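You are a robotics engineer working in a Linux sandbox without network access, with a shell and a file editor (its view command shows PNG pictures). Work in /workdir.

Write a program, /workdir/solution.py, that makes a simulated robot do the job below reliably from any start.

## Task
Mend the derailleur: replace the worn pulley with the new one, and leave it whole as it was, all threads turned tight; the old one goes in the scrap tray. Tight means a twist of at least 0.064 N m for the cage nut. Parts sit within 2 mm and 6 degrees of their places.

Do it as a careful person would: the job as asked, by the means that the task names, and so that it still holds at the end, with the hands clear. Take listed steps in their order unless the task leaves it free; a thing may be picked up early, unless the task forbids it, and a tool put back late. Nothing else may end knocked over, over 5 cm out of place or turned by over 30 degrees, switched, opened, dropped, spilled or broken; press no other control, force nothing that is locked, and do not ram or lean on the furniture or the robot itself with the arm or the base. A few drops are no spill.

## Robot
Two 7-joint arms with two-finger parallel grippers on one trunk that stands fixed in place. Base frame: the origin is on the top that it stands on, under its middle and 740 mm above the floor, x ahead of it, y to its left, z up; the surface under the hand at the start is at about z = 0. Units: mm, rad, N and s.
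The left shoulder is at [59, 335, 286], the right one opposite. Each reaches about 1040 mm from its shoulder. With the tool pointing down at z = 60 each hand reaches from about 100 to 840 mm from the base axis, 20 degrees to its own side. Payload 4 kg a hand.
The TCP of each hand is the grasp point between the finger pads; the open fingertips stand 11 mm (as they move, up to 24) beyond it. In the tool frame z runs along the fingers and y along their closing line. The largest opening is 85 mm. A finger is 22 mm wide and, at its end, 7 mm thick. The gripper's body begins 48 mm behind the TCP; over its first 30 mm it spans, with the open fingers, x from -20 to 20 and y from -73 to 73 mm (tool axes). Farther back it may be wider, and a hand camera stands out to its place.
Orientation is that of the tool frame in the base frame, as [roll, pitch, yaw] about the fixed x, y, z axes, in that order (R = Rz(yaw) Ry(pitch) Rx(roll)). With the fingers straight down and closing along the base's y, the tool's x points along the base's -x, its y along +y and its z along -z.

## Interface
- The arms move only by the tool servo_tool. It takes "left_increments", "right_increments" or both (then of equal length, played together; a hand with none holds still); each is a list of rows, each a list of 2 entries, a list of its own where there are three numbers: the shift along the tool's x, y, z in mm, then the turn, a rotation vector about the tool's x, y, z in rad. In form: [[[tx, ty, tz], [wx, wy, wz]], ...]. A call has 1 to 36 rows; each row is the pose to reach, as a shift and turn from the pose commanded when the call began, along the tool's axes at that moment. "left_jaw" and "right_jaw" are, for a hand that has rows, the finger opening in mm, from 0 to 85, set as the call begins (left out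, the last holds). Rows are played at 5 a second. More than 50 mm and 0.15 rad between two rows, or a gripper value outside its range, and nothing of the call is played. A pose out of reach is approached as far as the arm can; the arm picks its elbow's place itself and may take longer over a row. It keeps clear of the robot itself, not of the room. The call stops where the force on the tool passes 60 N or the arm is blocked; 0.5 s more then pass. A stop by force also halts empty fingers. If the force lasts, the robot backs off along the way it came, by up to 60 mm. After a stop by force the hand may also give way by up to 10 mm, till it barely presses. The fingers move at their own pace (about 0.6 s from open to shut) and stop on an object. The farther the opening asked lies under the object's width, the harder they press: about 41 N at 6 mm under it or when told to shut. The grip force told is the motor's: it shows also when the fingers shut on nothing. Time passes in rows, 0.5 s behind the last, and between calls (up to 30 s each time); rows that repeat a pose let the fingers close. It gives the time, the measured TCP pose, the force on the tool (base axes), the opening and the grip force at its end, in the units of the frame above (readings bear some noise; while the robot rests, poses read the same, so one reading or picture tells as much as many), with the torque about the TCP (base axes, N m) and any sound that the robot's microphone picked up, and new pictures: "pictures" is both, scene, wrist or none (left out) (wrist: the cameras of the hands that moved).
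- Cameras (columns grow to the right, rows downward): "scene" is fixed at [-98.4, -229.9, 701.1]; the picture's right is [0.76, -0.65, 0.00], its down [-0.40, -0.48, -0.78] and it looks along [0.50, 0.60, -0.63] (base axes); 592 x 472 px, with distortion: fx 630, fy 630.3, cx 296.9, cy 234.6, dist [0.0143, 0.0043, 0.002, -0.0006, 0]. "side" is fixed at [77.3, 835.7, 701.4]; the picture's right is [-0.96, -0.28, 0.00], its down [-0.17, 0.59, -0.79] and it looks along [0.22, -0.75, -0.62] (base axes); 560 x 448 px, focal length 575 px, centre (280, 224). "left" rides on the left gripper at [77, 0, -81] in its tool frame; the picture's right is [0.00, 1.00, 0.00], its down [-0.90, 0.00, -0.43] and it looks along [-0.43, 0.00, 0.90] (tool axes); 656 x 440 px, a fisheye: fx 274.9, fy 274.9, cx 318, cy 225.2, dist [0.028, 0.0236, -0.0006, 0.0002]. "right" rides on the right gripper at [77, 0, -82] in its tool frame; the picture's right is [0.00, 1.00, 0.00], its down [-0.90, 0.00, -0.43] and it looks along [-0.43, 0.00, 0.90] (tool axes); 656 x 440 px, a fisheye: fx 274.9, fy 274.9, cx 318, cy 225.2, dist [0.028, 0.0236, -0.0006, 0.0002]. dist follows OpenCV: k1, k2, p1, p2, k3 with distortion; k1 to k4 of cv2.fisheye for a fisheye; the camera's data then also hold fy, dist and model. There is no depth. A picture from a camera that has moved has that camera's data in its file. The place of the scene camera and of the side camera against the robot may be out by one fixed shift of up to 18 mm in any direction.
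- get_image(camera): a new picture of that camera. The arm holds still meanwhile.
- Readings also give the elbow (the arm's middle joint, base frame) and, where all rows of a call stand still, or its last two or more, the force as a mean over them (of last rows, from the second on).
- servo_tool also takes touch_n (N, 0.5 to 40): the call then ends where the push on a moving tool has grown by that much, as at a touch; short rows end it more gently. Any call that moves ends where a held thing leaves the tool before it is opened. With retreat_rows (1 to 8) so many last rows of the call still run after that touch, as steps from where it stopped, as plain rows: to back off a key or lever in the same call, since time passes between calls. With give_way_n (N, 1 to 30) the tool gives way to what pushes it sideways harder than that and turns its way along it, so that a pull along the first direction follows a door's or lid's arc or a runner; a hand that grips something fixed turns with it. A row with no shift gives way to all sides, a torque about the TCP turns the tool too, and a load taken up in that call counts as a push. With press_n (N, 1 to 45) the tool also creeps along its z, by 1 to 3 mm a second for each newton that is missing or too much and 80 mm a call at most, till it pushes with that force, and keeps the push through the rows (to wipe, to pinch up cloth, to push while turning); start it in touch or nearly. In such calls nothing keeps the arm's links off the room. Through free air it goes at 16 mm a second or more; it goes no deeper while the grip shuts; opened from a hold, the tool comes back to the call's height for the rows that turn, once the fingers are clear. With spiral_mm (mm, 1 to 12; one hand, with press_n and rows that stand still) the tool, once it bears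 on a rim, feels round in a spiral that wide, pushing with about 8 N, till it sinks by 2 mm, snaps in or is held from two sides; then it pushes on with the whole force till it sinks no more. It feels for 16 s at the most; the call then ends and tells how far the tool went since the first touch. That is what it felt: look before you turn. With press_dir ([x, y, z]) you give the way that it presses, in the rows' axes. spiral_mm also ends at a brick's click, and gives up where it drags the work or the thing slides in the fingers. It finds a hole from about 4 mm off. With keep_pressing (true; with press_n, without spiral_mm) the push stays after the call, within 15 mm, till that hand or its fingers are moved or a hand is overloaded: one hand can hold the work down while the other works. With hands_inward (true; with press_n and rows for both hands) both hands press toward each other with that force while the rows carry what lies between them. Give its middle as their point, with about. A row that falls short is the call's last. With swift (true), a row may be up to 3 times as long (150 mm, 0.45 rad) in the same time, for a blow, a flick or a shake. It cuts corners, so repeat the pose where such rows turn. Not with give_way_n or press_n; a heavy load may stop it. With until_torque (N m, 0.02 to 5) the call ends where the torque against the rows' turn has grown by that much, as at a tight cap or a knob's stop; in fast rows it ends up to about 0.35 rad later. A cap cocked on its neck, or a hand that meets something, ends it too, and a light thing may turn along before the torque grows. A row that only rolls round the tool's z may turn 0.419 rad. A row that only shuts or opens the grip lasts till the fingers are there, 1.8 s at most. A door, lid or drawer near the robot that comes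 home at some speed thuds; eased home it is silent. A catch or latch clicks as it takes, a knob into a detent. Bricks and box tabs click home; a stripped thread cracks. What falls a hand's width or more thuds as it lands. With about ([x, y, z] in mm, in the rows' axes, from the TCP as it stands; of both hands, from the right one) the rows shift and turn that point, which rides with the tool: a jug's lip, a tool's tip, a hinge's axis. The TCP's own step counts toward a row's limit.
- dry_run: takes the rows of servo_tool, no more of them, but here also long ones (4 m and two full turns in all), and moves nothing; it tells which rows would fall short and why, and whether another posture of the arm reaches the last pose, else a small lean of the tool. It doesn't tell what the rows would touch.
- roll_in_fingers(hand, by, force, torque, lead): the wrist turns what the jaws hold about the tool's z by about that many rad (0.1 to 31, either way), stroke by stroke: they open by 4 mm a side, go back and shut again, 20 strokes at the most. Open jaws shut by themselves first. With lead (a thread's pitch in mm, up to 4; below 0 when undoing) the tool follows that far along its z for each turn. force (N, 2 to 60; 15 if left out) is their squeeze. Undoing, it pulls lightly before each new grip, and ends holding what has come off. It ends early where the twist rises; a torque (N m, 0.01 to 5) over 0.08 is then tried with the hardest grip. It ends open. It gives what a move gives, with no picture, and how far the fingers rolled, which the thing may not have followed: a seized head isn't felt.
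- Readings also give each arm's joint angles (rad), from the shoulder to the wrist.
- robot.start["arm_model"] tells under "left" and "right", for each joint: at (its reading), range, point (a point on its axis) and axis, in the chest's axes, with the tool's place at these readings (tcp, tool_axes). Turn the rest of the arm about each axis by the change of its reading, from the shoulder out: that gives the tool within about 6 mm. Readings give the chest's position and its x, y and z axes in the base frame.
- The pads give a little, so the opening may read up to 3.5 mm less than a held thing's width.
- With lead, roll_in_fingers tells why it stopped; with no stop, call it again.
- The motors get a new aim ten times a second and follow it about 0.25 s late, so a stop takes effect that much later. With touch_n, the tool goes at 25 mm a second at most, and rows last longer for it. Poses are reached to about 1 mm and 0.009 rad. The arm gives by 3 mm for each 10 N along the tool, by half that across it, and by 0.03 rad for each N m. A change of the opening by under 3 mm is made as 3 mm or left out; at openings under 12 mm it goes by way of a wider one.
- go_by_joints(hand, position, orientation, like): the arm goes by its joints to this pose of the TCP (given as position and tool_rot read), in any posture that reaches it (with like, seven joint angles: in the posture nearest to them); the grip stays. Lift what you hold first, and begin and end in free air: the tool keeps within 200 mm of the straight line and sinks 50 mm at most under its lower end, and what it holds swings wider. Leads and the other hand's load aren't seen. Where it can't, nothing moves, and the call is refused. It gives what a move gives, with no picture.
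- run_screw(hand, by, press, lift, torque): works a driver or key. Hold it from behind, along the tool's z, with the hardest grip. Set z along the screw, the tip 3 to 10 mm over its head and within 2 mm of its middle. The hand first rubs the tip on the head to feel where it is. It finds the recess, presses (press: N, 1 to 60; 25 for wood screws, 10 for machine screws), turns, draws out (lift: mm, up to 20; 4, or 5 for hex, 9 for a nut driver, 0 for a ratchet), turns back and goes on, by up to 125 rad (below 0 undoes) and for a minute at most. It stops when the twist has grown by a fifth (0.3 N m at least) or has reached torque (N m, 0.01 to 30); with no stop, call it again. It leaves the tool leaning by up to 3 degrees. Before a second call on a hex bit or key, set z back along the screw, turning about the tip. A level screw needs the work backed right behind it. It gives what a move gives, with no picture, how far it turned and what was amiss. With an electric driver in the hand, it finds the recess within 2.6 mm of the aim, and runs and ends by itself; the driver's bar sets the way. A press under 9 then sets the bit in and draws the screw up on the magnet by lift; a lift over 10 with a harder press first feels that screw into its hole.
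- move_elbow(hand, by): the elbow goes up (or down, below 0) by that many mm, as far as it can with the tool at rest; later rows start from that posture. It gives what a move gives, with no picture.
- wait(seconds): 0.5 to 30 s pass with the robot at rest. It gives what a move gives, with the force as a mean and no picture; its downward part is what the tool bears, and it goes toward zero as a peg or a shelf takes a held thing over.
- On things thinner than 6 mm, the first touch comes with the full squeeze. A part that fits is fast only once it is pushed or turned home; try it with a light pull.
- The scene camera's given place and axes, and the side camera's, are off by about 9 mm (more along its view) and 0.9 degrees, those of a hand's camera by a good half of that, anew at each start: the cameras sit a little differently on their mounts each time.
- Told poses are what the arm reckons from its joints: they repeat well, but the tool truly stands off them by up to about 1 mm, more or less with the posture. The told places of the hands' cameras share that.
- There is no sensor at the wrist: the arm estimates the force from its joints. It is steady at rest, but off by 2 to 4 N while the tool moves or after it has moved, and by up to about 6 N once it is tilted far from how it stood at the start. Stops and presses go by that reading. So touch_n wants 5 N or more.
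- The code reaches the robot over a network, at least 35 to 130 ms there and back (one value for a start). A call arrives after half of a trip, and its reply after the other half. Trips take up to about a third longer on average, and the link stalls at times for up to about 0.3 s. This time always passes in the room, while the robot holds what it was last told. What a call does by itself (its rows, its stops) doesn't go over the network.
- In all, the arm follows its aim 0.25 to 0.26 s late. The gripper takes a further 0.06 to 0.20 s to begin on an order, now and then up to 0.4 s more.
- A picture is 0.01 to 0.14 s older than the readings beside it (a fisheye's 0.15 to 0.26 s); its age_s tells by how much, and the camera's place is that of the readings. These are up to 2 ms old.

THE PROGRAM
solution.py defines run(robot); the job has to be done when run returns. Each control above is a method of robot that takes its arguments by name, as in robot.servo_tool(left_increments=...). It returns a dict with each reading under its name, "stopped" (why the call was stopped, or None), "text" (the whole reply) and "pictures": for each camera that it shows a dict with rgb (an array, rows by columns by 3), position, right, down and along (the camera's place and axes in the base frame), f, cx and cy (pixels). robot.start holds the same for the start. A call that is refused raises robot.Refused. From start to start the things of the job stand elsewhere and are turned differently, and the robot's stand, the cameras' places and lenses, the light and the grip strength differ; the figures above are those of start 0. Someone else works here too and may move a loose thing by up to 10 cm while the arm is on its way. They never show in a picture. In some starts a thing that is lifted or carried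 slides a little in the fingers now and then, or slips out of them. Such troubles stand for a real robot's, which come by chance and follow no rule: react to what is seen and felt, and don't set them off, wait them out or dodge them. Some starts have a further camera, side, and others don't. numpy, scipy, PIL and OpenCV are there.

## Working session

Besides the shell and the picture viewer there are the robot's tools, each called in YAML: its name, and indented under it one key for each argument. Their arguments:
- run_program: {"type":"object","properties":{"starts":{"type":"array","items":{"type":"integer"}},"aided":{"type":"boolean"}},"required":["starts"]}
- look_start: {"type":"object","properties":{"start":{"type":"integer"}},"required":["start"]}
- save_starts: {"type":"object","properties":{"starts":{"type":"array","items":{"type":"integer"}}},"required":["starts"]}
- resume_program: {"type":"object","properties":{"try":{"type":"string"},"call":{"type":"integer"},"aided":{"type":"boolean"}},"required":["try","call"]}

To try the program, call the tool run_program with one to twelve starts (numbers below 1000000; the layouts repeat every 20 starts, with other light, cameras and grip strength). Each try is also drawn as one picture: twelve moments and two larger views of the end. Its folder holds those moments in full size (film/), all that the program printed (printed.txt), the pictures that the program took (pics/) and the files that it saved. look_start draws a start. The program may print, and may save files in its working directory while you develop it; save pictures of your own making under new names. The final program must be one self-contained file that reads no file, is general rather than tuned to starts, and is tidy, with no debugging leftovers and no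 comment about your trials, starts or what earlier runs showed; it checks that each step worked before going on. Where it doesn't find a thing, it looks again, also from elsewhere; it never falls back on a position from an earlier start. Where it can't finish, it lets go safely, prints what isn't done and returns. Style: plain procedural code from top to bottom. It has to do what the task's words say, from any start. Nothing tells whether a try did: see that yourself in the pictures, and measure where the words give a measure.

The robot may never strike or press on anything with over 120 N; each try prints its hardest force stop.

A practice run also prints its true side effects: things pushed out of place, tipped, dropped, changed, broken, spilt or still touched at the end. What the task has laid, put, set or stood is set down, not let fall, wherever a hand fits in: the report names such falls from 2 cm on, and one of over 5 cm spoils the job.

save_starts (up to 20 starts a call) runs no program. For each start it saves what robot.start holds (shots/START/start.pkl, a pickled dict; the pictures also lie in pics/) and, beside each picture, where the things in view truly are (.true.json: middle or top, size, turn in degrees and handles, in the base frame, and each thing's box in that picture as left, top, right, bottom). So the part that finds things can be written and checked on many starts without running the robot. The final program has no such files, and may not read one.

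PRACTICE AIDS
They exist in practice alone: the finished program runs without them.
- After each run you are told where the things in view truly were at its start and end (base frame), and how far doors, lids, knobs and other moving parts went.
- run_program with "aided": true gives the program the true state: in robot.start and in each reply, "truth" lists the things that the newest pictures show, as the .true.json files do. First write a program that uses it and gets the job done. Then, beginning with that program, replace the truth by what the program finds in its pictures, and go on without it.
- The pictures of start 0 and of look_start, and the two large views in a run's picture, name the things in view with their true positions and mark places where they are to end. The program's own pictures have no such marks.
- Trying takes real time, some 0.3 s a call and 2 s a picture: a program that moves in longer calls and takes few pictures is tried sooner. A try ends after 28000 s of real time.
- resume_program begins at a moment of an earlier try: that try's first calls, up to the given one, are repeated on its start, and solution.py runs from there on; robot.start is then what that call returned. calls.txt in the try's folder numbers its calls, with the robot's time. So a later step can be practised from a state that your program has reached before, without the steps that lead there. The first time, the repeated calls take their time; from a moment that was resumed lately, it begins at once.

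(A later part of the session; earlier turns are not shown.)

```bash
cd /workdir && sed -n 420,900p dev/main.py
```

```text
            fly(job, p, yaw, lean, jaw)
            return look(job)
    return None


def rest_right_arm(job):
    """Raise the idle hand and take it aside, only as far as the work needs: a wall may stand close by."""
    p, R = measured(job, "right")
    shift = R.T @ (np.array([350.0, min(p[1], job.stand.place[1] - 450), 400.0]) - p)
    count = int(np.linalg.norm(shift) / 35) + 1
    note(job, job.robot.servo_tool(right_increments=[[(shift * k / count).tolist(), [0, 0, 0]]
                                                     for k in range(1, count + 1)]))


# ---------------------------------------------------------------- finding the work

def stud_place(job, stud, level):
    """A point on the upright through a point of the stand."""
    return at(job.stand.place[:2] + turned(stud, job.stand.turn), job.level + level)


def find_stand(job):
    """Find the yellow stand from high up; it has to show at the same place from two viewpoints."""
    table = np.array([400.0, 200.0, job.level + STAND_LEVEL])
    view = view_of(job.robot.start["pictures"]["left"], job.mount)
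    yaw = -np.pi / 2
    for spot in ((340, 300), (340, 0), (340, 550), (500, 150), (500, 450), None):
        for first in rectangles(view, yellowness, 0.1, table, 520, STAND_HALF, 4):
            closer = look_at(job, first.place, yaw, SEARCH_HEIGHT)
            for second in rectangles(closer, yellowness, 0.1, first.place, 120, STAND_HALF, 4) if closer else []:
                if np.linalg.norm(second.place - first.place) < 25 and abs(np.sin(second.turn - first.turn)) < 0.08:
                    second.turn = nearest(second.turn, np.pi, easy_yaw(second.place) + 0.55 * np.pi)
                    job.stand = second
                    return
        if spot:
            fly(job, at(spot, SEARCH_HEIGHT), yaw)
            view = look(job)
    raise Failed("the derailleur's stand was not found")


def sight_nuts(job, view):
    """The tops of both nuts in a picture, or None. The camera may stand higher or lower than told."""
    stand = match(view, rectangle(STAND_HALF, 4), job.stand.place, 20, job.stand.turn + np.arange(-0.08, 0.09, 0.02), 1.5)
    tops = np.array([at(stand.place[:2] + turned([x, 0], stand.turn), job.level + STUD_LEVEL)
                     for x in (-STUD_OFFSET, STUD_OFFSET)])
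    best, least = None, 0.4
    for up in (0, -7, 7, -14, 14):
        fits = [best_fit(view, job.parts.nuts[0], top, 15, [up]) for top in tops]
        spacing = np.linalg.norm(fits[0].place - fits[1].place) / (2 * STUD_OFFSET)
        if min(fit.score for fit in fits) > least and abs(spacing - 1) < 0.05:
            best, least = np.array([fit.place for fit in fits]), min(fit.score for fit in fits)
        if least > 0.65:
            break
    return best


def solve_mount(job, sightings):
    """Find how the camera sits on the hand, so that all its pictures agree. Gives where the nuts stand."""
    def misfit(values):
        tops = np.c_[values[6:].reshape(2, 2), np.full(2, job.level + STUD_LEVEL)]
        errors = [(project(view_of(view.picture, values[:6]), tops) - project(view, seen)).ravel()
                  for view, seen in sightings]
        return np.concatenate(errors + [values[:3] / 15, values[3:6] / 0.03])

    solved = least_squares(misfit, np.r_[np.zeros(6), sightings[-1][1][:, :2].ravel()], loss="soft_l1", f_scale=0.5,
                           x_scale=[1, 1, 1, 0.005, 0.005, 0.005, 1, 1, 1, 1])
    dbg("calibrated", job.level, solved.x.round(4), solved.fun.round(1)) #DBG
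    if np.median(np.abs(solved.fun)) > 1.0:
        raise Failed("the camera's pictures of the nuts do not agree")
    job.mount = solved.x[:6]
    return solved.x[6:].reshape(2, 2)


def calibrate(job):
    """Learn the height of the plate, how the camera sits on the hand and where the studs are."""
    middle, yaw = at(job.stand.place, job.level + STUD_LEVEL), job.stand.turn
    round_about = np.sign(easy_yaw(middle) - yaw) * np.pi / 2
    sightings = []
    for aside, higher, quarter in ((40, 40, 0), (0, 0, 2), (0, 0, 1), (-40, 0, 0), (0, 0, 0),
                                   (25, 15, 2), (-25, 15, 1), (20, 15, 0), (-25, 15, 2)):
        view = look_at(job, middle + at(turned([0, aside], yaw), 0), yaw + quarter * round_about,
                       job.level + TRAVEL_LEVEL + higher, jaw=85)
        tops = view and sight_nuts(job, view)
        if tops is not None:
            sightings.append((view, tops))
        if len(sightings) == 5:
            break
    if len(sightings) < 4:
        raise Failed("the cage nuts were not seen")

    fly(job, at(solve_mount(job, sightings).mean(0), 0), yaw, jaw=0)
    higher = land(job, job.level + tip_length(0))
    if abs(higher) > 6:
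        raise Failed("the cage plate was not felt between the nuts")
    job.level += higher
    nuts = solve_mount(job, sightings)

    view = sight_stand(job, jaw=85)
    studs = turned(nuts - job.stand.place[:2], -job.stand.turn)
    reds = [hub_redness(view, stud_place(job, stud, job.parts.worn.seat + job.parts.worn.thick)) for stud in studs]
    dbg("studs", studs, reds) #DBG
    if abs(reds[0] - reds[1]) < 0.06:
        raise Failed("the worn pulley could not be told from the good one")
    parts, studs = job.parts, studs[np.argsort(reds)]
    parts.worn.stud = parts.new.stud = parts.shield.stud = parts.nuts[0].stud = studs[0]
    parts.nuts[1].stud, parts.plate.stud = studs[1], studs.mean(0)


def hub_redness(view, top):
    """How red a pulley is in the band that shows round its shield."""
    steps = np.arange(-18, 18.1, 0.5)
    radius = np.hypot(*np.meshgrid(steps, steps))
    return np.median(redness(top_view(view, top, 18, 0.5))[(radius > 13.5) & (radius < 17.5)])


def sight_stand(job, jaw=None):
    """Measure the loose stand anew, always from the same side. Gives the picture."""
    outline = rectangle(STAND_HALF, 4)
    for _ in range(4):
        before = job.stand
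        view = look_at(job, at(before.place, job.level - 12), before.turn, jaw=jaw)
        if view is None:
            break
        rough = match(view, outline, at(before.place, job.level + STAND_LEVEL), 12,
                      before.turn + np.arange(-0.1, 0.11, 0.02), 1.0)
        fine = match(view, outline, rough.place, 2, [rough.turn], 0.5, yellow_tone)
        if fine.score < 0.45:
            find_stand(job)
            job.stand.turn = nearest(job.stand.turn, np.pi, before.turn)
            continue
        job.stand = fine
        if np.linalg.norm(fine.place[:2] - before.place[:2]) < 4:
            return view
    raise Failed("the stand could not be measured")


def whereabouts(job, part):
    """The place and the turn of a part, loose or on its stud."""
    return (stud_place(job, part.stud, part.seat), job.stand.turn) if part.place is None else (part.place, part.turn)


def body(job, part):
    """Points that fill a part where it is now."""
    place, turn = whereabouts(job, part)
    return place + np.c_[turned(part.points[:, :2], turn), part.points[:, 2] + part.thick / 2]


def derailleur(job):
    """The stand, the linkage, the cage, the good pulley and the studs as upright boxes: top, turn and half size."""
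    side = np.sign(job.parts.nuts[1].stud[0])
    return [(stud_place(job, side * np.array(middle), level), job.stand.turn + turn, half)
            for middle, level, turn, half in (
                ((0, 0), STAND_LEVEL, 0, STAND_HALF), ((16, 22), -26, 0.36, (51, 13)), ((0, 0), -16, 0, (44, 12)),
                ((STUD_OFFSET, 0), -4, 0, (22, 22)), ((STUD_OFFSET, 0), STUD_LEVEL, 0, (4, 4)),
                ((-STUD_OFFSET, 0), STUD_LEVEL, 0, (4, 4)))]


def tray_walls(tray):
    """The eight corners of each wall of the tray."""
    corners = turned(CORNERS * TRAY_HALF, tray.turn)
    return np.array([[tray.place + at(share * corner, -depth) for corner in corners[k:k + 2]
                      for share, depth in product((0.9, 1), (0, TRAY_RIM))] for k in range(4)])


def look_round(job, level=SURVEY_LEVEL):
    """Pictures of the whole board, always from the same places."""
    views = [look_at(job, job.board.middle + at(turned(spot, job.board.turn), 0), job.board.turn, job.level + level,
                     None if job.held else 85) for spot in ((130, 0), (0, -110), (-160, 0), (0, 75), (-40, 0))]
    return [view for view in views if view]


def survey(job):
    """Keep pictures of the board, with a map and the places of the things on it, to tell later what has changed."""
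    board, views = job.board, look_round(job)
    bare = (np.sum([bare_in(view, board.middle) for view in views], 0) >= 2) & (beside(board.cells, *board.outline) < 0)
    dbg_image("board", top_view(views[-1], board.middle, MAP_HALF, 1.0) * (0.4 + 0.6 * bare)[..., None]) #DBG
    find_tray(job, views)
    if job.parts.new.place is not None:
        find_new_pulley(job, views)
    board.bare = bare.copy()
    job.surveys.append(SimpleNamespace(views=views, bare=bare, stand=job.stand, walls=tray_walls(job.tray),
                                       bodies=[body(job, part) for part in job.parts.all]))


def cells_of(job, points):
    """Where points lie in the maps of the board, which have mm cells along the base's axes."""
    cells = np.clip(np.round(points[..., :2] - job.board.middle[:2]).astype(int) + MAP_HALF, 0, 2 * MAP_HALF)
    return cells[..., 0], cells[..., 1]


def bare_in(view, middle):
    """The cells in which a picture shows the plain board that surrounds the stand."""
    image = np.log(top_view(view, middle, MAP_HALF, 1.0) + 8)
    grey = image.mean(2)
    gx, gy = (ndimage.gaussian_filter(grey, 1.3, order=order) for order in ((1, 0), (0, 1)))
    xx, xy, yy = (ndimage.gaussian_filter(v, 2.0) for v in (gx * gx, gx * gy, gy * gy))
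    cornered = np.sqrt(np.maximum((xx + yy) / 2 - np.hypot((xx - yy) / 2, xy), 0))
    tint = ndimage.gaussian_filter(image - grey[..., None], (1.5, 1.5, 0))
    radius = np.hypot(*(np.indices(grey.shape) - MAP_HALF))
    near = (radius > 90) & (radius < 125) & (image.max(2) > np.log(30))
    off_colour = np.linalg.norm(tint - np.median(tint[near], 0), axis=2)
    bare = (cornered < 3.5 * np.median(cornered[near])) & (np.hypot(gx, gy) < 0.07) & (off_colour < 0.1)
    labels = ndimage.label(ndimage.binary_opening(bare, iterations=3))[0]
    return (labels > 0) & (labels == np.bincount(labels[near & (labels > 0)], minlength=1).argmax())


def board_edge(views, middle, turn):
    """How far the board reaches from the stand one way: to the first long straight edge that two pictures show."""
    strengths = []
    for view in views:
        image = np.log(top_view(view, middle, MAP_HALF, 1.0, turn)[MAP_HALF + 75:, MAP_HALF - 120:MAP_HALF + 120] + 8)
        low, high = np.percentile(ndimage.gaussian_filter(image, (1.5, 1.5, 0), order=(1, 0, 0)), [35, 65], axis=1)
        strengths.append(np.linalg.norm(np.clip(0, low, high), axis=1))
    return 77 + np.argmax(np.r_[np.sort(strengths, 0)[-2], 1] > 0.025)


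def board_outline(views, middle, turn):
    """The board's middle, turn and half size."""
    ahead, back = np.array([board_edge(views, middle, turn + k * np.pi / 2) for k in range(4)]).reshape(2, 2)
    dbg("board", ahead, back) #DBG
    return middle + at(turned((ahead - back) / 2, turn), 0), turn, (ahead + back) / 2


def find_tray(job, views):
    """Note where the tray stands. Tells whether one of the pictures shows it."""
    for view in views:
        trays = rectangles(view, blueness, 0.12, job.board.middle + [0, 0, TRAY_RIM], 340, TRAY_HALF, 12)
        if trays and trays[0].score > 0.75:
            trays[0].turn = nearest(trays[0].turn, np.pi, job.tray.turn if job.tray else 0)
            job.tray = trays[0]
            return True
    return False


def find_new_pulley(job, views):
    """Note where the loose red pulley lies. Tells whether one of the pictures shows it."""
    pulley = job.parts.new
    top = job.board.middle + [0, 0, pulley.thick]
    for view in views:
        good_one = sight_line(view, stud_place(job, job.parts.nuts[1].stud, pulley.seat), top[2])
        for guess in patches(view, redness, 0.15, top, MAP_HALF, 1200):
            fit = np.linalg.norm(guess - good_one) > 45 and best_fit(view, pulley, guess, 10, (0, PEG_SHOULDER))
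            if fit and fit.score > pulley.least:
                pulley.place, pulley.turn = fit.place - [0, 0, pulley.thick], fit.turn
                return True
    return False


def ground(job, points):
    """The height of the table, the board or the stand under these points."""
    on_stand = beside(points, job.stand.place, job.stand.turn, STAND_HALF) < 0
    on_board = beside(points, *job.board.outline) < 0
    return job.level + np.where(on_stand, STAND_LEVEL, np.where(on_board, BOARD_LEVEL, -PLATE_OVER_TABLE))


def hidden_by(job, view, bodies, margin=5):
    """The cells in front of which these bodies show in a picture."""
    hidden = np.zeros(job.board.bare.shape, np.uint8)
    for points in bodies:
        cells = np.stack(cells_of(job, sight_line(view, points, job.board.middle[2]))[::-1], 1)
        for thickness in (-1, 2 * margin + 1):
            cv2.drawContours(hidden, [cv2.convexHull(cells.astype(np.int32))], 0, 1, thickness)
    return hidden > 0


def moved_along(job, view, stand, level):
    """An earlier view, shifted by as much as the stand has moved since, as that shows at one level."""
    old, new = (sight_line(view, at(one.place, job.level + level), job.board.middle[2]) for one in (stand, job.stand))
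    turn = Rotation.from_euler("z", job.stand.turn - stand.turn).as_matrix()
    return SimpleNamespace(picture=view.picture, eye=new + turn @ (view.eye - old), axes=view.axes @ turn.T)


def change_map(job, part, view, past):
    """Votes for the cells that have changed since a survey, and against the others. Known changes have no say."""
    earlier = min(past.views, key=lambda old: np.linalg.norm(old.eye - view.eye))
    shifted = [moved_along(job, earlier, past.stand, level) for level in (STAND_LEVEL, -10)]
    now, *thens = (np.log(ndimage.gaussian_filter(top_view(v, job.board.middle, MAP_HALF, 1.0), (0.7, 0.7, 0)) + 15)
                   for v in (view, earlier, *shifted))
    dark = np.maximum(now, thens[0]).max(2) < np.log(45)
    now -= (cv2.medianBlur(np.clip(128 + 100 * (now - thens[0]), 0, 255).astype(np.uint8), 71) - 128.0) / 100
    window = np.ones((3, 3), np.uint8)
    change = np.min([np.maximum(now - cv2.dilate(then, window), cv2.erode(then, window) - now).max(2) for then in thens], 0)

    known = [np.vstack(pair) for pair in zip(past.walls, tray_walls(job.tray)) if np.ptp(pair, axis=0).max() > 2]
    for other, old in zip(job.parts.all, past.bodies):
        if other is part:
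            former_place = hidden_by(job, view, [old])
        elif np.abs(body(job, other) - old).max() > 3:
            known += [old, body(job, other)]
    votes = np.where(dark | hidden_by(job, view, known), 0, np.clip((change - 0.12) / 0.1, -0.7, 1))
    votes = np.where(former_place, 0 if past is job.surveys[0] else change_map(job, part, view, job.surveys[0]), votes)
    votes[[0, -1]] = votes[:, [0, -1]] = -1
    return votes.astype(np.float32)


def fit_pose(job, part, views, maps, misses):
    """The pose in which a part gathers the most votes in all the pictures, by a random search that narrows.

    What would lie behind the cage or the linkage gets no vote.
    """
    def score(centres, turns):
        axes = turns.as_matrix()
        points = centres[:, None] + part.points @ axes.transpose(0, 2, 1)
        total = 0
        for view, votes, screen in zip(views, maps, screens):
            sight = view.eye - centres
            facing = np.abs((sight * axes[..., 2]).sum(1)) / np.linalg.norm(sight, axis=1)
            shown = facing + np.sqrt(1 - facing ** 2) * part.thick / part.width
            cells = cells_of(job, sight_line(view, points, job.board.middle[2]))
            behind = screen[cells] & (points[..., 2] < job.level + LOW_LEVEL)
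            total = total + shown * np.where(behind, 0, votes[cells]).mean(1)
        buried = np.maximum(ground(job, points) - points[..., 2], 0).mean(1)
        afar = np.maximum(beside(centres, *job.board.outline) - 30, 0)
        missed = sum(np.linalg.norm(centres - miss, axis=1) < 1.5 * part.half + 5 for miss in misses)
        return total / len(views) - 0.5 * buried - 0.005 * afar - 0.05 * (1 - np.abs(axes[:, 2, 2])) - 0.2 * missed

    tops = [[top + at(corner, 0) for corner in turned(CORNERS * half, turn)] for top, turn, half in derailleur(job)[1:]]
    screens = [hidden_by(job, view, np.array(tops), 0) for view in views]
    random, seeds = np.random.default_rng(), [np.zeros((0, 3))]
    for view, votes in zip(views, maps):
        cells = np.argwhere(cv2.blur(votes, (5, 5)) > 0.3) - MAP_HALF
        if len(cells):
            points = job.board.middle + np.c_[random.choice(cells, 2500), np.zeros(2500)]
            seeds.append(sight_line(view, points, job.board.middle[2] + 100 * random.random((2500, 1)) ** 2))
    centres = np.vstack(seeds)
    if not len(centres):
        return None
    turns = (Rotation.from_rotvec(random.normal(0, 0.25, centres.shape))
             * Rotation.from_euler("z", random.uniform(0, np.pi, (len(centres), 1))))
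    for spread in np.geomspace(1, 0.06, 20):
        best = np.repeat(np.argsort(-score(centres, turns))[:100], 10)
        moved = spread * (np.arange(1000) % 10 > 0)[:, None]
        centres = centres[best] + moved * random.normal(0, 1, (1000, 3)) * [part.half / 4, part.half / 4, 6]
        turns = Rotation.from_rotvec(moved * random.normal(0, 0.3, (1000, 3))) * turns[best]
    return SimpleNamespace(centre=centres[0], axes=turns[0].as_matrix(), score=score(centres[:1], turns[:1])[0])


def search_for(job, part, misses, least):
    """Look over the board for a part, by what has changed lately or else since the start. Gives its pose, or None.

    Places where the fingers have missed it count for less.
    """
    sight_stand(job, jaw=85)
    views, best = look_round(job), None
    find_tray(job, views)
    for past, doubt in ((job.surveys[-1], 0.0), (job.surveys[0], 0.3)):
        pose = fit_pose(job, part, views, [change_map(job, part, view, past) for view in views], misses)
        dbg("searched", part.name, pose and (pose.centre.round(1), pose.axes[:, 2], pose.score)) #DBG
        if pose and pose.score - doubt > least:
            best, least = pose, pose.score - doubt
        if least > 0.4:
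            break
    return best


def obstacles(job, part):
    """All that may be in the way of a hand that goes for a part, as upright boxes."""
    x, y = TRAY_HALF
    walls = [(job.tray.place + at(turned(middle, job.tray.turn), 0), job.tray.turn, half)
             for s in (1, -1) for middle, half in (((s * (x - 3), 0), (4, y)), ((0, s * (y - 3)), (x, 4)))]
    others = [(place + [0, 0, other.thick], turn, (other.half, other.width / 2))
              for other in job.parts.all if other is not part for place, turn in [whereabouts(job, other)]]
    return derailleur(job) + walls + others


def relief(job, part, place):
    """The map's heights for a hand that goes to a place: small patches are pegs, and beyond the board things may rise."""
    beyond, board = beside(job.board.cells, *job.board.outline), job.board.middle[2]
    foot = max(17, beside(place, *job.board.outline) + 7)
    heights = np.where(beyond < 0, board, job.level - PLATE_OVER_TABLE + 1.3 * np.maximum(beyond - foot, 0))
    labels = ndimage.label(~job.surveys[0].bare)[0]
    heights[ndimage.binary_erosion((np.bincount(labels.ravel()) < 1500)[labels], iterations=2)] = board + PEG_TOP
    for box in obstacles(job, part):
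        heights = np.maximum(heights, box[0][2] * (beside(job.board.cells, *box) < 0))
    return heights.astype(np.float32)


def widened(heights, margin):
    return cv2.dilate(heights, cv2.getStructuringElement(cv2.MORPH_ELLIPSE, (2 * margin + 1,) * 2))


@lru_cache
def hand_points(width, jaw):
    """Points of the fingers as they shut from jaw to width, and of the knuckles, the gripper's body and the camera."""
    blocks = [(-11, 11, width / 2, jaw / 2 + 7 + up / 3, tip_length(width) - up) for up in range(0, 31, 5)]
    blocks += [(-13, 13, width / 2, jaw / 2 + 22, -8), (-20, 20, 0, 73, -48), (45, 100, 0, 24, -62)]
    return np.array([[x, side * y, z] for back, front, inner, outer, z in blocks for side in (1, -1)
                     for x in np.linspace(back, front, int((front - back) / (2 if z > 0 else 5)) + 2)
                     for y in np.linspace(inner, outer, int((outer - inner) / 5) + 2)])


def rises(job, maps, p, R, width, jaw):
    """How much higher than this pose the hand has to stay, by each of some maps of heights."""
    points = p + hand_points(width, jaw) @ R.T
    cells = cells_of(job, points)
    return np.array([max((heights[cells] - points[:, 2]).max(), 0) for heights in maps])


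def footprint(part, yaw, margin):
    """The cells that a part and the open fingers cover."""
    cells = turned(np.moveaxis(np.indices((121, 121)) - 60, 0, -1), -yaw)
    x, y = np.abs(cells[..., 0]) - margin, np.abs(cells[..., 1]) - margin
    lengthways = max(part.half - max(12, part.width / 2), 0)
    covered = np.hypot(np.maximum(x - lengthways, 0), np.maximum(y, 0)) < max(12, part.width / 2)
    return (covered | (x < 11) & (y < part.width / 2 + 12)).astype(np.uint8)


def covered_by(job, part, place, yaw, margin):
    """The same cells in the map of the board."""
    marked = np.zeros(job.board.bare.shape, np.uint8)
    marked[cells_of(job, place)] = 1
    return cv2.dilate(marked, footprint(part, yaw, margin)) > 0


def bare_spots(job, part, margin):
    """The places and yaws at which a part fits on the bare board. Its edges come last, above all the one by the leaflet."""
    bare, (middle, turn, half), spots = job.board.bare.copy(), job.board.outline, []
    for other in job.parts.all:
        if other is not part and other.spot:
            bare &= ~covered_by(job, other, *other.spot, 0)
    for aside in np.arange(-5, 3) * np.pi / 4:
        room = cv2.erode(bare.astype(np.uint8), footprint(part, job.stand.turn + aside, margin), borderValue=0)
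        for xy in job.board.cells[::4, ::4][room[::4, ::4] > 0]:
            yaw = nearest(job.stand.turn + aside, 2 * np.pi, easy_yaw(xy))
            if abs(yaw - easy_yaw(xy)) < 2.4:
                outward = turned(xy - middle[:2], -turn) / half
                spots.append((np.linalg.norm(outward) + max(outward[1] - 0.45, 0) + 0.06 * abs(aside), xy, yaw))
    return [(at(xy, middle[2]), yaw) for _, xy, yaw in sorted(spots, key=lambda spot: spot[0])]


def free_spot(job, part, lean, all_round=False):
    """Reserve a bare spot at which the hand has room, both leaning and upright, and if need be turned any way."""
    def has_room(place, R):
        p = grip_point(part, place + [0, 0, 11 * abs(R[2, 0])], R)
        return reachable(p, R) and not rises(job, maps, p, R, part.width, wide(part))[0]

    heights = relief(job, part, job.board.middle)
    for margin in (8, 5, 2):
        maps, quarters = [widened(heights, margin + 3)], range(4 if all_round and margin > 2 else 1)
        for place, yaw in bare_spots(job, part, margin):
            if has_room(place, down(yaw, lean)) and all(has_room(place, down(yaw + k * np.pi / 2)) for k in quarters):
                part.spot = place, yaw
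                return part.spot
    raise Failed("there is no free spot for the " + part.name)


# ---------------------------------------------------------------- handling the parts

def wide(part):
    """The opening with which the fingers go round a part; for the shield they must stay over the pulley's hub."""
    return part.width + (5.5 if part.name == "dust shield" else 9)


def grip_point(part, place, R):
    """The TCP with the fingertips just above a part's underside."""
    return place + [0, 0, part.gap] - R[:, 2] * tip_length(part.width)


def descend(job, z):
    """Go down to a height, the last of the way slowly. Tells whether the way was free."""
    return not (feel(job, z + 4, step=4) or feel(job, z)) and measured(job)[0][2] < z + 1.2


def land(job, z):
    """Go down to a touch that is expected at a height. Gives how far above that height it came."""
    feel(job, z + 4, step=4) or feel(job, z - 10)
    return measured(job)[0][2] - z


def shut_on(job, part, rough):
    """Shut the fingers. Tells whether their opening fits the part; in a rough grip a pulley may stand on its edge."""
    if part.width > 30:
        set_jaw(job, part.width - 10)
        if opening(job) < part.width - 8:
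            # The fingertips reach farther as they shut on, and must not catch anything on their way.
            raised = job.p + [0, 0, tip_length(0) - tip_length(part.width)]
            if not rough or rises(job, [widened(relief(job, part, raised), 1)], raised, job.R, 0, part.width - 10)[0]:
                return False
            move(job, raised)
    set_jaw(job, 0)
    narrowest = 0.6 * part.width if rough else part.width - 2.5
```

```bash
cd /workdir && sed -n 900,1417p dev/main.py
```

```text
    narrowest = 0.6 * part.width if rough else part.width - 2.5
    return narrowest < opening(job) < part.width + 2.5 or part.width > 30 and abs(opening(job) - part.thick) < 1


def grip(job, part, place, slack=0.0):
    """Shut the fingers on a part and note how it sits in them, give or take slack. Tells whether they hold it."""
    if not shut_on(job, part, slack > 0):
        set_jaw(job, max(wide(part), opening(job) + 6))
        return False
    p, R = measured(job)
    job.held = SimpleNamespace(part=part, offset=R.T @ (place - p) * [1, 0, 1], R=R, lean=yaw_and_lean(job)[1],
                               width=opening(job), slack=slack)
    dbg("gripped", part.name, (R.T @ (place - p)).round(2), opening(job)) #DBG
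    return True


def sits_well(job, view):
    """Measure the held part between the fingers. Tells whether it still sits as it was gripped."""
    held, (p, R) = job.held, measured(job)
    back = held.R @ R.T
    as_gripped = SimpleNamespace(picture=view.picture, eye=back @ (view.eye - p), axes=view.axes @ back.T)
    top = held.R @ held.offset + [0, 0, held.part.thick]
    yaw = np.arctan2(-held.R[0, 1], held.R[1, 1])
    seen = match(as_gripped, held.part.outline, top, 6, turns_of(held.part) if held.part is job.parts.new else [yaw],
                 held.part.grain)
    shift = turned((seen.place - top)[:2], -yaw)
    dbg("in hand", held.part.name, shift.round(2), seen.score) #DBG
    if seen.score < 0.7 * held.part.least or np.abs(shift).max() > 2.2:
        return False
    held.offset[1] += shift[1]
    return True


def release(job):
    jaw, job.held = max(wide(job.held.part), job.held.width + 6), None
    set_jaw(job, jaw)
    feel(job, job.p[2] + 12, step=4, force=10)


def carry(job, place, yaw):
    """Bring the held part over a place. Gives the TCP's height with the part down on it."""
    p = place - down(yaw, job.held.lean) @ job.held.offset
    fly(job, p, yaw, job.held.lean)
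    return p[2]


def park(job, all_round=False):
    """Set the held part down on the bare board."""
    part, slack = job.held.part, job.held.slack
    for _ in range(4):
        place, yaw = free_spot(job, part, job.held.lean, all_round)
        z = carry(job, place, yaw)
        move(job, at(job.p, z + 36 + slack), step=20)
        if -7 < land(job, z) < 7 + slack:
            p, R = measured(job)
            dbg("park", part.name, place, p[2] - z) #DBG
            part.place, part.turn = at(p + R @ job.held.offset, place[2]), yaw
            release(job)
            return True
        job.board.bare &= ~covered_by(job, part, place, yaw, -5)
        part.spot = None
    raise Failed("the " + part.name + " could not be set down")


def yaws_for(place, turn, period):
    """The yaws within the wrist's range at which the fingers fit a part that is turned so."""
    easy, period = easy_yaw(place), period or np.pi / 12
    yaws = nearest(turn, period, easy) + period * np.arange(-12, 13)
    return yaws[np.abs(yaws - easy) < 2.6]


def choose_grip(job, part, grips):
    """The grip in reach whose pads get best at the part, also with some mm to spare, or None.

    Each grip is a place, a yaw, a lean, a shift along the tool's x, an opening and a cost of its own.
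    """
    heights = relief(job, part, grips[0][0])
    maps, best, least = [widened(heights, margin) for margin in (1, 4, 8)], None, np.inf
    for place, yaw, lean, shift, jaw, cost in sorted(grips, key=lambda grip: grip[-1]):
        if cost >= least:
            break
        R = down(yaw, lean)
        p = grip_point(part, place, R) + shift * R[:, 0]
        if reachable(p, R):
            heads = part.thick / 2 - part.gap - rises(job, maps, p, R, min(part.width, jaw), jaw)
            on_pads = np.minimum(heads * np.cos(lean), 11 - np.abs(shift + heads * np.sin(lean)))
            losses = np.maximum(min(part.thick / 2 - part.gap, 3) - on_pads, 0)
            cost += 15 * losses[0] + 5 * min(losses[1], 4) + 2 * min(losses[2], 4)
            if cost < least:
                best, least = SimpleNamespace(place=place, p=p, R=R, yaw=yaw, lean=lean, jaw=jaw), cost
    dbg("grip choice", best and (best.p, round(best.yaw, 2), best.lean, best.jaw), least) #DBG
    return best


def neat_grip(job, part):
    """How to take a part that lies flat. The tool leans only where the arm is short of room, and never for a nut."""
    leans = [0.0] if part in job.parts.nuts else np.arange(0, 0.61, 0.05)
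    return choose_grip(job, part, [(part.place, yaw, lean, 0, wide(part), 100 * lean + abs(yaw - job.stand.turn))
                                   for lean, yaw in product(leans, yaws_for(part.place, part.turn, part.period))])


def pick_up(job, part):
    """Take a part that lies flat on the board or its peg, seen from two viewpoints. Tells whether the hand holds it."""
    top, way = part.place + [0, 0, part.thick], neat_grip(job, part)
    above = way and look_at(job, top, way.yaw, jaw=wide(part) + 20)
    if not above:
        return False
    lying = job.board.middle[2] + part.thick
    first = best_fit(above, part, sight_line(above, top, lying), 12, (0, PEG_SHOULDER) if part is job.parts.new else (0,))
    if first.score < part.least or part in job.parts.nuts and nut_on_its_side(above, first.place).score > first.score:
        return False
    part.place, part.turn = first.place - [0, 0, part.thick], first.turn
    way = neat_grip(job, part)
    if not way:
        return False
    fly(job, way.p, way.yaw, way.lean)
    move(job, way.p + [0, 0, 42], step=20)
    close = look(job)
    second = match(close, part.outline, first.place, 6, [first.turn], part.grain)
    top, miss = crossing(above, first.place, close, second.place)
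    dbg("crossing", part.name, first.place.round(2), top.round(2), miss, first.score, second.score) #DBG
    raised = top[2] > lying + 4.5
    if second.score < 0.8 * part.least or miss > 1.5 or raised and part is not job.parts.new:
        return False

    place = sight_line(above, first.place, top[2] if raised else lying) - [0, 0, part.thick]
    p = grip_point(part, place, way.R) - (0 if raised else 14 * way.lean) * way.R[:, 0]
    move(job, at(p, job.p[2]), jaw=wide(part))
    corner = tip_length(wide(part)) * np.cos(way.lean) + 11 * np.sin(way.lean)
    felt = land(job, place[2] + corner)
    dbg("ground", felt) #DBG
    if felt > 3.5:
        return False
    if felt > -4.5:
        place[2] += felt
        p[2] = job.p[2] + (part.gap if part.gap > THIN_GAP else 0)
    move(job, at(job.p, p[2]), step=4)
    if not grip(job, part, place):
        return False
    feel(job, job.p[2] + 12, step=3, force=10)
    return True


def look_closer(job, part, pose):
    """Better the pose of a part that lies level, and tell a nut on its side from one that stands."""
    pose.turn, pose.exact, pose.tipped = np.arctan2(pose.axes[1, 0], pose.axes[0, 0]), False, False
    view = look_at(job, pose.centre, job.stand.turn, job.level + TRAVEL_LEVEL + 15)
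    if view:
        fits = [best_fit(view, part, pose.centre + [0, 0, part.thick / 2], 6)]
        fits += [nut_on_its_side(view, pose.centre + [0, 0, 6])] if part in job.parts.nuts else []
        seen = max(fits, key=lambda fit: fit.score)
        if seen.score > 1.15 * part.least:
            pose.centre, pose.turn = at(seen.place, pose.centre[2]), seen.turn
            pose.exact, pose.tipped = True, seen is not fits[0]
    if part in job.parts.nuts:
        pose.axes = np.eye(3)


def rough_grips(job, part, pose, place, tried):
    """The grips for a part that lies anyhow. A nut on its side is best taken across its corners, with a strong lean."""
    is_plate, grips = part is job.parts.plate, []
    spots = [place + along * pose.axes[:, 0] for along in ((0, -6, 6, -12, 12) if is_plate else (0,))]
    aligned = yaws_for(place, pose.turn, part.period if is_plate else np.pi)
    others = [] if is_plate else yaws_for(place, job.stand.turn, None)
    for spot, yaw in product(spots, [*aligned, *others]):
        righting = pose.tipped and yaw in aligned
        cost = (30 * abs(down(yaw)[:, 1] @ pose.axes[:, 2]) + np.linalg.norm(spot - place) / 2
                + (25 * (not righting) if pose.tipped else 4 * abs(np.sin(3 * (yaw - pose.turn))) * (part in job.parts.nuts))
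                + 30 * sum(abs(np.sin(yaw - way.yaw)) < 0.2 and np.linalg.norm((spot - way.place)[:2]) < 5 for way in tried))
        grips += [(spot, yaw, lean, shift, part.width + spare,
                   cost + 40 * abs(abs(lean) - 0.5 * righting) + abs(shift) + (spare < 10) * (-2 if pose.exact else 15))
                  for lean, shift, spare in product(np.arange(-4, 5) / 8, np.arange(-4, 5) * 2.0, (17, 8))]
    return grips


def drag_clear(job, part, pose, steep):
    """Draw a part away from what stands beside it, with the shut fingertips on its top. A steep one is drawn over."""
    top = pose.centre + [0, 0, max(part.thick, part.width * np.hypot(*pose.axes[:2, 2])) / 2]
    points = pose.centre + part.points @ pose.axes.T
    crowding = ndimage.gaussian_filter(np.clip(relief(job, part, top) - pose.centre[2], 0, 20), 15)
    angles = np.arctan2(pose.axes[1, 2], pose.axes[0, 2]) + np.linspace(0, 2 * np.pi, 2 if steep else 16, endpoint=False)
    shift = min((at(turned([DRAG, 0], angle), 0) for angle in angles),
                key=lambda shift: crowding[cells_of(job, points + shift)].sum())
    spots = [top + end * STUD_OFFSET * pose.axes[:, 0] for end in ((0, -1, 1) if part is job.parts.plate else (0,))]
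    touches = [(spot, yaw, lean, -10 * np.sign(lean), 0, 40 * abs(lean) + (-1 if steep else 1) * np.linalg.norm(spot - top))
               for spot, yaw, lean in product(spots, yaws_for(top, job.stand.turn, None), np.arange(-4, 5) / 8)
               if reachable(grip_point(part, spot + 1.5 * shift, down(yaw, lean)), down(yaw, lean))]
    way = touches and choose_grip(job, part, touches)
    if not way:
        return
    fly(job, way.p, way.yaw, way.lean, 0)
    if -8 < land(job, way.p[2]) < 7:
        dbg("drag", shift, job.p[2] - way.p[2]) #DBG
        at_rest = np.array(job.reading["left_force"])
        for _ in range(5):
            stopped = move(job, job.p + shift / 5, step=2, press_n=TOUCH, press_dir=(-job.R[2]).tolist())
            dbg("resists", (at_rest - job.reading["left_force"]) @ shift / DRAG) #DBG
            if stopped or (at_rest - job.reading["left_force"]) @ shift / DRAG > TOUCH + 1:
                break
    feel(job, job.p[2] + 15, step=4, force=12)


def tip_over(job, part):
    """Lay down a pulley that stands on its edge between the open fingers."""
    aside = job.R[:, 1] * np.sign(job.R[:2, 1] @ (job.p - job.stand.place)[:2])
    feel(job, part.place[2] + 0.8 * part.width + tip_length(opening(job)), step=4)
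    move(job, job.p + aside * (opening(job) / 2 + 10), step=3, touch_n=10)
    part.place = part.place + aside * (part.half + part.thick / 2)


def fish_out(job, part, pose, tried):
    """Grip a part that lies anyhow, in a way not tried before, and lay it flat on the board. Tells whether it did.

    Where the fingers find no room round it, or miss it twice, it is only drawn clear.
    """
    look_closer(job, part, pose)
    centre, base = pose.centre, ground(job, pose.centre)
    floor = max([base] + [box[0][2] for box in obstacles(job, part)
                          if beside(centre, *box) < 0 and box[0][2] < centre[2] + 3])
    place = at(centre, max(floor, centre[2] - part.thick / 2 - 2))
    way = choose_grip(job, part, rough_grips(job, part, pose, place, tried))
    if not way:
        return False
    deeper = 12 if place[2] < base + 3 else (0, 6, -3)[len(tried) % 3]
    tried.append(way)
    fly(job, way.p, way.yaw, way.lean, way.jaw)
    if feel(job, way.p[2] + 6, step=4) or feel(job, way.p[2] - deeper):
        move(job, job.p + [0, 0, tip_length(part.width) - tip_length(way.jaw) + part.gap - 2 * THIN_GAP])
    tips = job.p[2] - tip_length(part.width) * np.cos(way.lean) - 11 * abs(np.sin(way.lean))
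    blocked = tips > centre[2] + (part.points @ pose.axes[2]).max() + (4 if place[2] < base + 3 else 12)
    if blocked or not grip(job, part, at(centre, tips), slack=min(part.half, 35)):
        steep = abs(pose.axes[2, 2]) < 0.75
        if place[2] < base + 16 and beside(centre, *job.board.outline) < 0 and (blocked or steep or len(tried) % 2 == 0):
            drag_clear(job, part, pose, steep)
        return False

    low = job.p
    if centre[2] < job.level + LOW_LEVEL and beside(centre, job.stand.place, job.stand.turn, (54, 22)) < part.half:
        outward = np.sign(turned(centre[:2] - job.stand.place[:2], -job.stand.turn)) * [0, 20]
        move(job, low + at(turned(outward, job.stand.turn), 4), step=3, touch_n=10)
    if feel(job, job.level + TRAVEL_LEVEL, step=4, force=12):
        move(job, low, step=4, touch_n=10)
        release(job)
        return False
    if pose.tipped:
        job.held.lean = -way.lean
    on_edge = job.held.width < part.width / 2
    park(job, all_round=part in job.parts.nuts and (pose.tipped or not pose.exact))
    if on_edge:
        tip_over(job, part)
    return True


def take_off(job, part):
    """Lift a part off its stud; a nut is unscrewed first. Tells whether the hand holds it."""
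    if part in job.parts.nuts:
        return unscrew(job, part)
    sight_stand(job, jaw=wide(part))
    place, yaw = stud_place(job, part.stud, part.seat), job.stand.turn
    p = grip_point(part, place, down(yaw))
    fly(job, p, yaw)
    in_place = abs(land(job, p[2] - part.gap)) < 2.2 if part is job.parts.shield else descend(job, p[2])
    if not in_place or not grip(job, part, place):
        return False
    low = job.p
    if feel(job, low[2] + STUD_LEVEL - part.seat + 3, force=10):
        move(job, low, step=2)
        release(job)
        return False
    return True


def handle(job, part, put_down):
    """Take a part and put it down. One that slips out, or isn't where it was, is looked for and laid flat first."""
    dbg_check(job, put_down.__name__, part) #DBG
    home, pose, tried, misses = part.place, None, [], []
    if home is not None:
        job.board.bare |= covered_by(job, part, home, part.turn, 8) & job.surveys[0].bare
    for attempt in range(18):
        try:
            if pose:
                misses.append(pose.centre)
                known = fish_out(job, part, pose, tried)
            else:
                known = take_off(job, part) if part.place is None else pick_up(job, part)
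                if known and put_down(job):
                    return
        except Lost as mishap:
            print(f"The {part.name} {mishap}.")
            known = False
        dbg("attempt", attempt, part.name, "fish" if pose else "take", known, loud=True) #DBG
        if known:
            home, pose, tried, misses = part.place, None, [], []
            continue
        set_jaw(job, max(wide(part), opening(job)))
        pose = search_for(job, part, misses, 0.1 if misses or not attempt else 0.02)
        if not pose:
            part.place, misses = None if attempt % 2 else home, []
    raise Failed("the " + part.name + " could not be put in its place")


def score_on_stud(job, view, part):
    """How well a part's outline shows at its seat."""
    return best_fit(view, part, stud_place(job, part.stud, part.seat + part.thick), 2.5).score


def put_on(job):
    """Lower the held part down its stud. One that has slid in the fingers or won't go on is set aside again."""
    part = job.held.part
    is_nut = part in job.parts.nuts
    rest, under, over = (part.seat + THREAD_LENGTH, 1.8, 1.8) if is_nut else (part.seat, 7.0, 4.5)
    for _ in range(2):
        before = sight_stand(job)
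        if not sits_well(job, before):
            break
        score_without = score_on_stud(job, before, part)
        z = carry(job, stud_place(job, part.stud, rest), job.stand.turn)
        feel(job, z + STUD_LEVEL - rest + 3, step=4) or feel(job, z - 9)
        dbg("put on", part.name, measured(job)[0][2] - z) #DBG
        for _ in range(2):
            if measured(job)[0][2] > z + 1.8:
                servo(job, [[[0, 0, 0], [0, 0, 0]]] * 2, press_n=8, spiral_mm=3, press_dir=(-job.R[2]).tolist())
                dbg("spiral", part.name, measured(job)[0][2] - z) #DBG
        if z - under < measured(job)[0][2] < z + over:
            part.place = part.spot = None
            if not is_nut:
                release(job)
            elif not screw_down(job, part):
                return False
            score = score_on_stud(job, sight_stand(job, jaw=85), part)
            dbg("on stud", part.name, score_without, score) #DBG
            if score < min(score_without + 0.08, 1.3 * part.least):
                raise Lost("is not seen on its stud")
            return True
        feel(job, z + STUD_LEVEL - rest + 3, step=2, force=10)
    park(job)
    return False


def spin(job, by, pitch=0.0, **options):
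    """Roll the tool about its own axis; above 0 screws down, and the tool follows the thread."""
    count = int(np.ceil(abs(by) / 0.41889))
    return servo(job, [[[0, 0, pitch * angle / (2 * np.pi)], [0, 0, angle]]
                       for angle in by * np.arange(1, count + 1) / count], **options)


def unscrew(job, nut):
    """Turn a nut off, stroke by stroke, until it can be lifted. Tells whether the hand holds it."""
    view = sight_stand(job, jaw=wide(nut))
    seen = best_fit(view, nut, stud_place(job, nut.stud, STUD_LEVEL), 2.5)
    if seen.score < 0.8 * nut.least:
        return False
    place = stud_place(job, nut.stud, nut.seat)
    yaw = nearest(seen.turn, nut.period, easy_yaw(place) - STROKE / 2)
    p = grip_point(nut, place, down(yaw))
    fly(job, p, yaw)
    if not descend(job, p[2]):
        return False
    needed = int(np.ceil(THREAD_TURN / STROKE))
    for stroke in range(1, needed + 5):
        if not grip(job, nut, at(measured(job)[0], job.level + THREAD_LENGTH)):
            return False
        stopped = spin(job, -STROKE, THREAD_PITCH)
        if stroke >= needed and not stopped:
            low = job.p
            if not feel(job, low[2] + 9, force=8):
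                return True
            move(job, low, step=2)
        job.held = None
        set_jaw(job, wide(nut))
        if stopped:
            return False
        spin(job, STROKE)
    return False


def screw_down(job, nut):
    """Run the held nut down its thread, then tighten it by torque. Tells whether it is tight on its seat."""
    job.held = None
    last_yaw, turn = easy_yaw(job.p) - STROKE / 2, 0.0
    while turn < THREAD_TURN - 1.5 * STROKE:
        set_jaw(job, 0)
        yaw = yaw_and_lean(job)[0]
        stopped = spin(job, yaw - last_yaw, THREAD_PITCH, until_torque=2 * TIGHT)
        turn += yaw - yaw_and_lean(job)[0]
        set_jaw(job, wide(nut))
        if stopped:
            break
        spin(job, -STROKE)
    for _ in range(10):
        note(job, job.robot.roll_in_fingers(hand="left", by=8, lead=THREAD_PITCH, torque=TIGHT, force=40))
        job.p, job.R = measured(job)
        turn += abs(job.reading["fingers rolled"])
        dbg("turned", turn) #DBG
        at_the_end = abs(job.reading["fingers rolled"]) < 0.2 or turn > THREAD_TURN + STROKE
        if at_the_end and "torque asked" in (job.reading["stopped"] or ""):
            break
    else:
        raise Failed("the " + nut.name + " did not come tight")
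    feel(job, job.p[2] + 14, step=4, force=10)
    return turn > THREAD_TURN - STROKE


def sight_tray(job):
    """Measure the loose tray anew. Gives the picture."""
    for _ in range(4):
        view = look_at(job, job.tray.place, job.stand.turn, job.level + TRAVEL_LEVEL + 30, None if job.held else 85)
        tray = view and match(view, rectangle(TRAY_HALF, 12), job.tray.place, 12,
                              job.tray.turn + np.arange(-0.15, 0.16, 0.03), 1.0)
        if tray and tray.score > 0.7:
            job.tray = tray
            return view
        find_tray(job, look_round(job))
    raise Failed("the scrap tray was not found")


def tray_floor(job):
    return at(job.tray.place, job.board.middle[2] + TRAY_FLOOR)


def is_scrapped(job):
    """Tells whether the worn pulley shows in the tray."""
    view, worn = sight_tray(job), job.parts.worn
    return best_fit(view, worn, tray_floor(job) + [0, 0, worn.thick], 28).score > 0.85 * worn.least


def scrap(job):
    """Set the held pulley down in the middle of the tray."""
    part = job.held.part
    for _ in range(4):
        sight_tray(job)
        place = tray_floor(job)
        way = choose_grip(job, part, [(place, yaw, job.held.lean, 0, wide(part), abs(yaw - job.stand.turn))
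                                      for yaw in yaws_for(place, job.tray.turn, np.pi / 2)])
        if not way:
            break
        z = carry(job, place, way.yaw)
        move(job, at(job.p, z + 45), step=20)
        if -7 < land(job, z) < 7:
            dbg("scrap", measured(job)[0][2] - z) #DBG
            part.place, part.spot = place, None
            release(job)
            if not is_scrapped(job):
                raise Lost("is not seen in the tray")
            return True
    raise Failed("the worn pulley could not be laid in the tray")


# ---------------------------------------------------------------- the job

def find_the_work(job):
    """Find the derailleur, its board, the tray and the new pulley, and keep a spot free for the largest part."""
    find_stand(job)
    rest_right_arm(job)
    calibrate(job)
    middle = at(job.stand.place, job.level + BOARD_LEVEL)
    cells = np.moveaxis(np.indices((2 * MAP_HALF + 1,) * 2), 0, -1) - MAP_HALF + middle[:2]
    job.board = SimpleNamespace(middle=middle, turn=job.stand.turn, cells=cells, outline=None, bare=None)
    for level in (SURVEY_LEVEL, SURVEY_LEVEL - 50, SURVEY_LEVEL + 60):
        views = look_round(job, level)
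        if find_tray(job, views) and find_new_pulley(job, views):
            job.board.outline = board_outline(views, middle, job.stand.turn)
            survey(job)
            free_spot(job, job.parts.plate, 0.0)
            return
    raise Failed("the scrap tray or the new pulley was not found")


def inspect(job):
    """A last look: the worn pulley is in the tray, both nuts are on, and the pulley that was changed is red."""
    if not is_scrapped(job):
        handle(job, job.parts.worn, scrap)
    view, pulley = sight_stand(job, jaw=85), job.parts.new
    for nut in job.parts.nuts:
        if score_on_stud(job, view, nut) < 0.8 * nut.least:
            raise Failed("the " + nut.name + " is not seen on its stud")
    dbg("redness", hub_redness(view, stud_place(job, pulley.stud, pulley.seat + pulley.thick))) #DBG
    if hub_redness(view, stud_place(job, pulley.stud, pulley.seat + pulley.thick)) < 0.06:
        raise Failed("the new pulley is not seen on its stud")


def let_go(job):
    """Set down what is held, and take the hand up and away."""
    mishaps = Failed, Lost, job.robot.Refused
    with suppress(*mishaps):
        if job.held:
            park(job)
    with suppress(*mishaps):
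        if job.held:
            feel(job, job.level - PLATE_OVER_TABLE, step=4)
    job.held = None
    with suppress(*mishaps):
        set_jaw(job, opening(job) + 9)
        move(job, at(job.p, max(job.p[2], job.level + SURVEY_LEVEL)), step=20)


def run(robot):
    parts = describe_parts()
    job = SimpleNamespace(robot=robot, reading=robot.start, parts=parts, mount=np.zeros(6), level=PLATE_OVER_TABLE,
                          stand=None, tray=None, board=None, surveys=[], held=None)
    job.p, job.R = measured(job)
    steps = ([("take off", part, park) for part in (*parts.nuts, parts.plate, parts.shield)]
             + [("scrap", parts.worn, scrap)]
             + [("fit", part, put_on) for part in (parts.new, parts.shield, parts.plate, *parts.nuts)])
    dbg_begin(job, steps) #DBG
    try:
        find_the_work(job)
        while steps:
            handle(job, *steps[0][1:])
            steps.pop(0)
            survey(job)
        inspect(job)
        print("The derailleur is mended.")
    except Exception as reason:
        print("Not finished:", repr(reason))
        print("Not done:", ", ".join(verb + " the " + part.name for verb, part, _ in steps) or "the last check")
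        dbg_failure(job) #DBG
    let_go(job)
```

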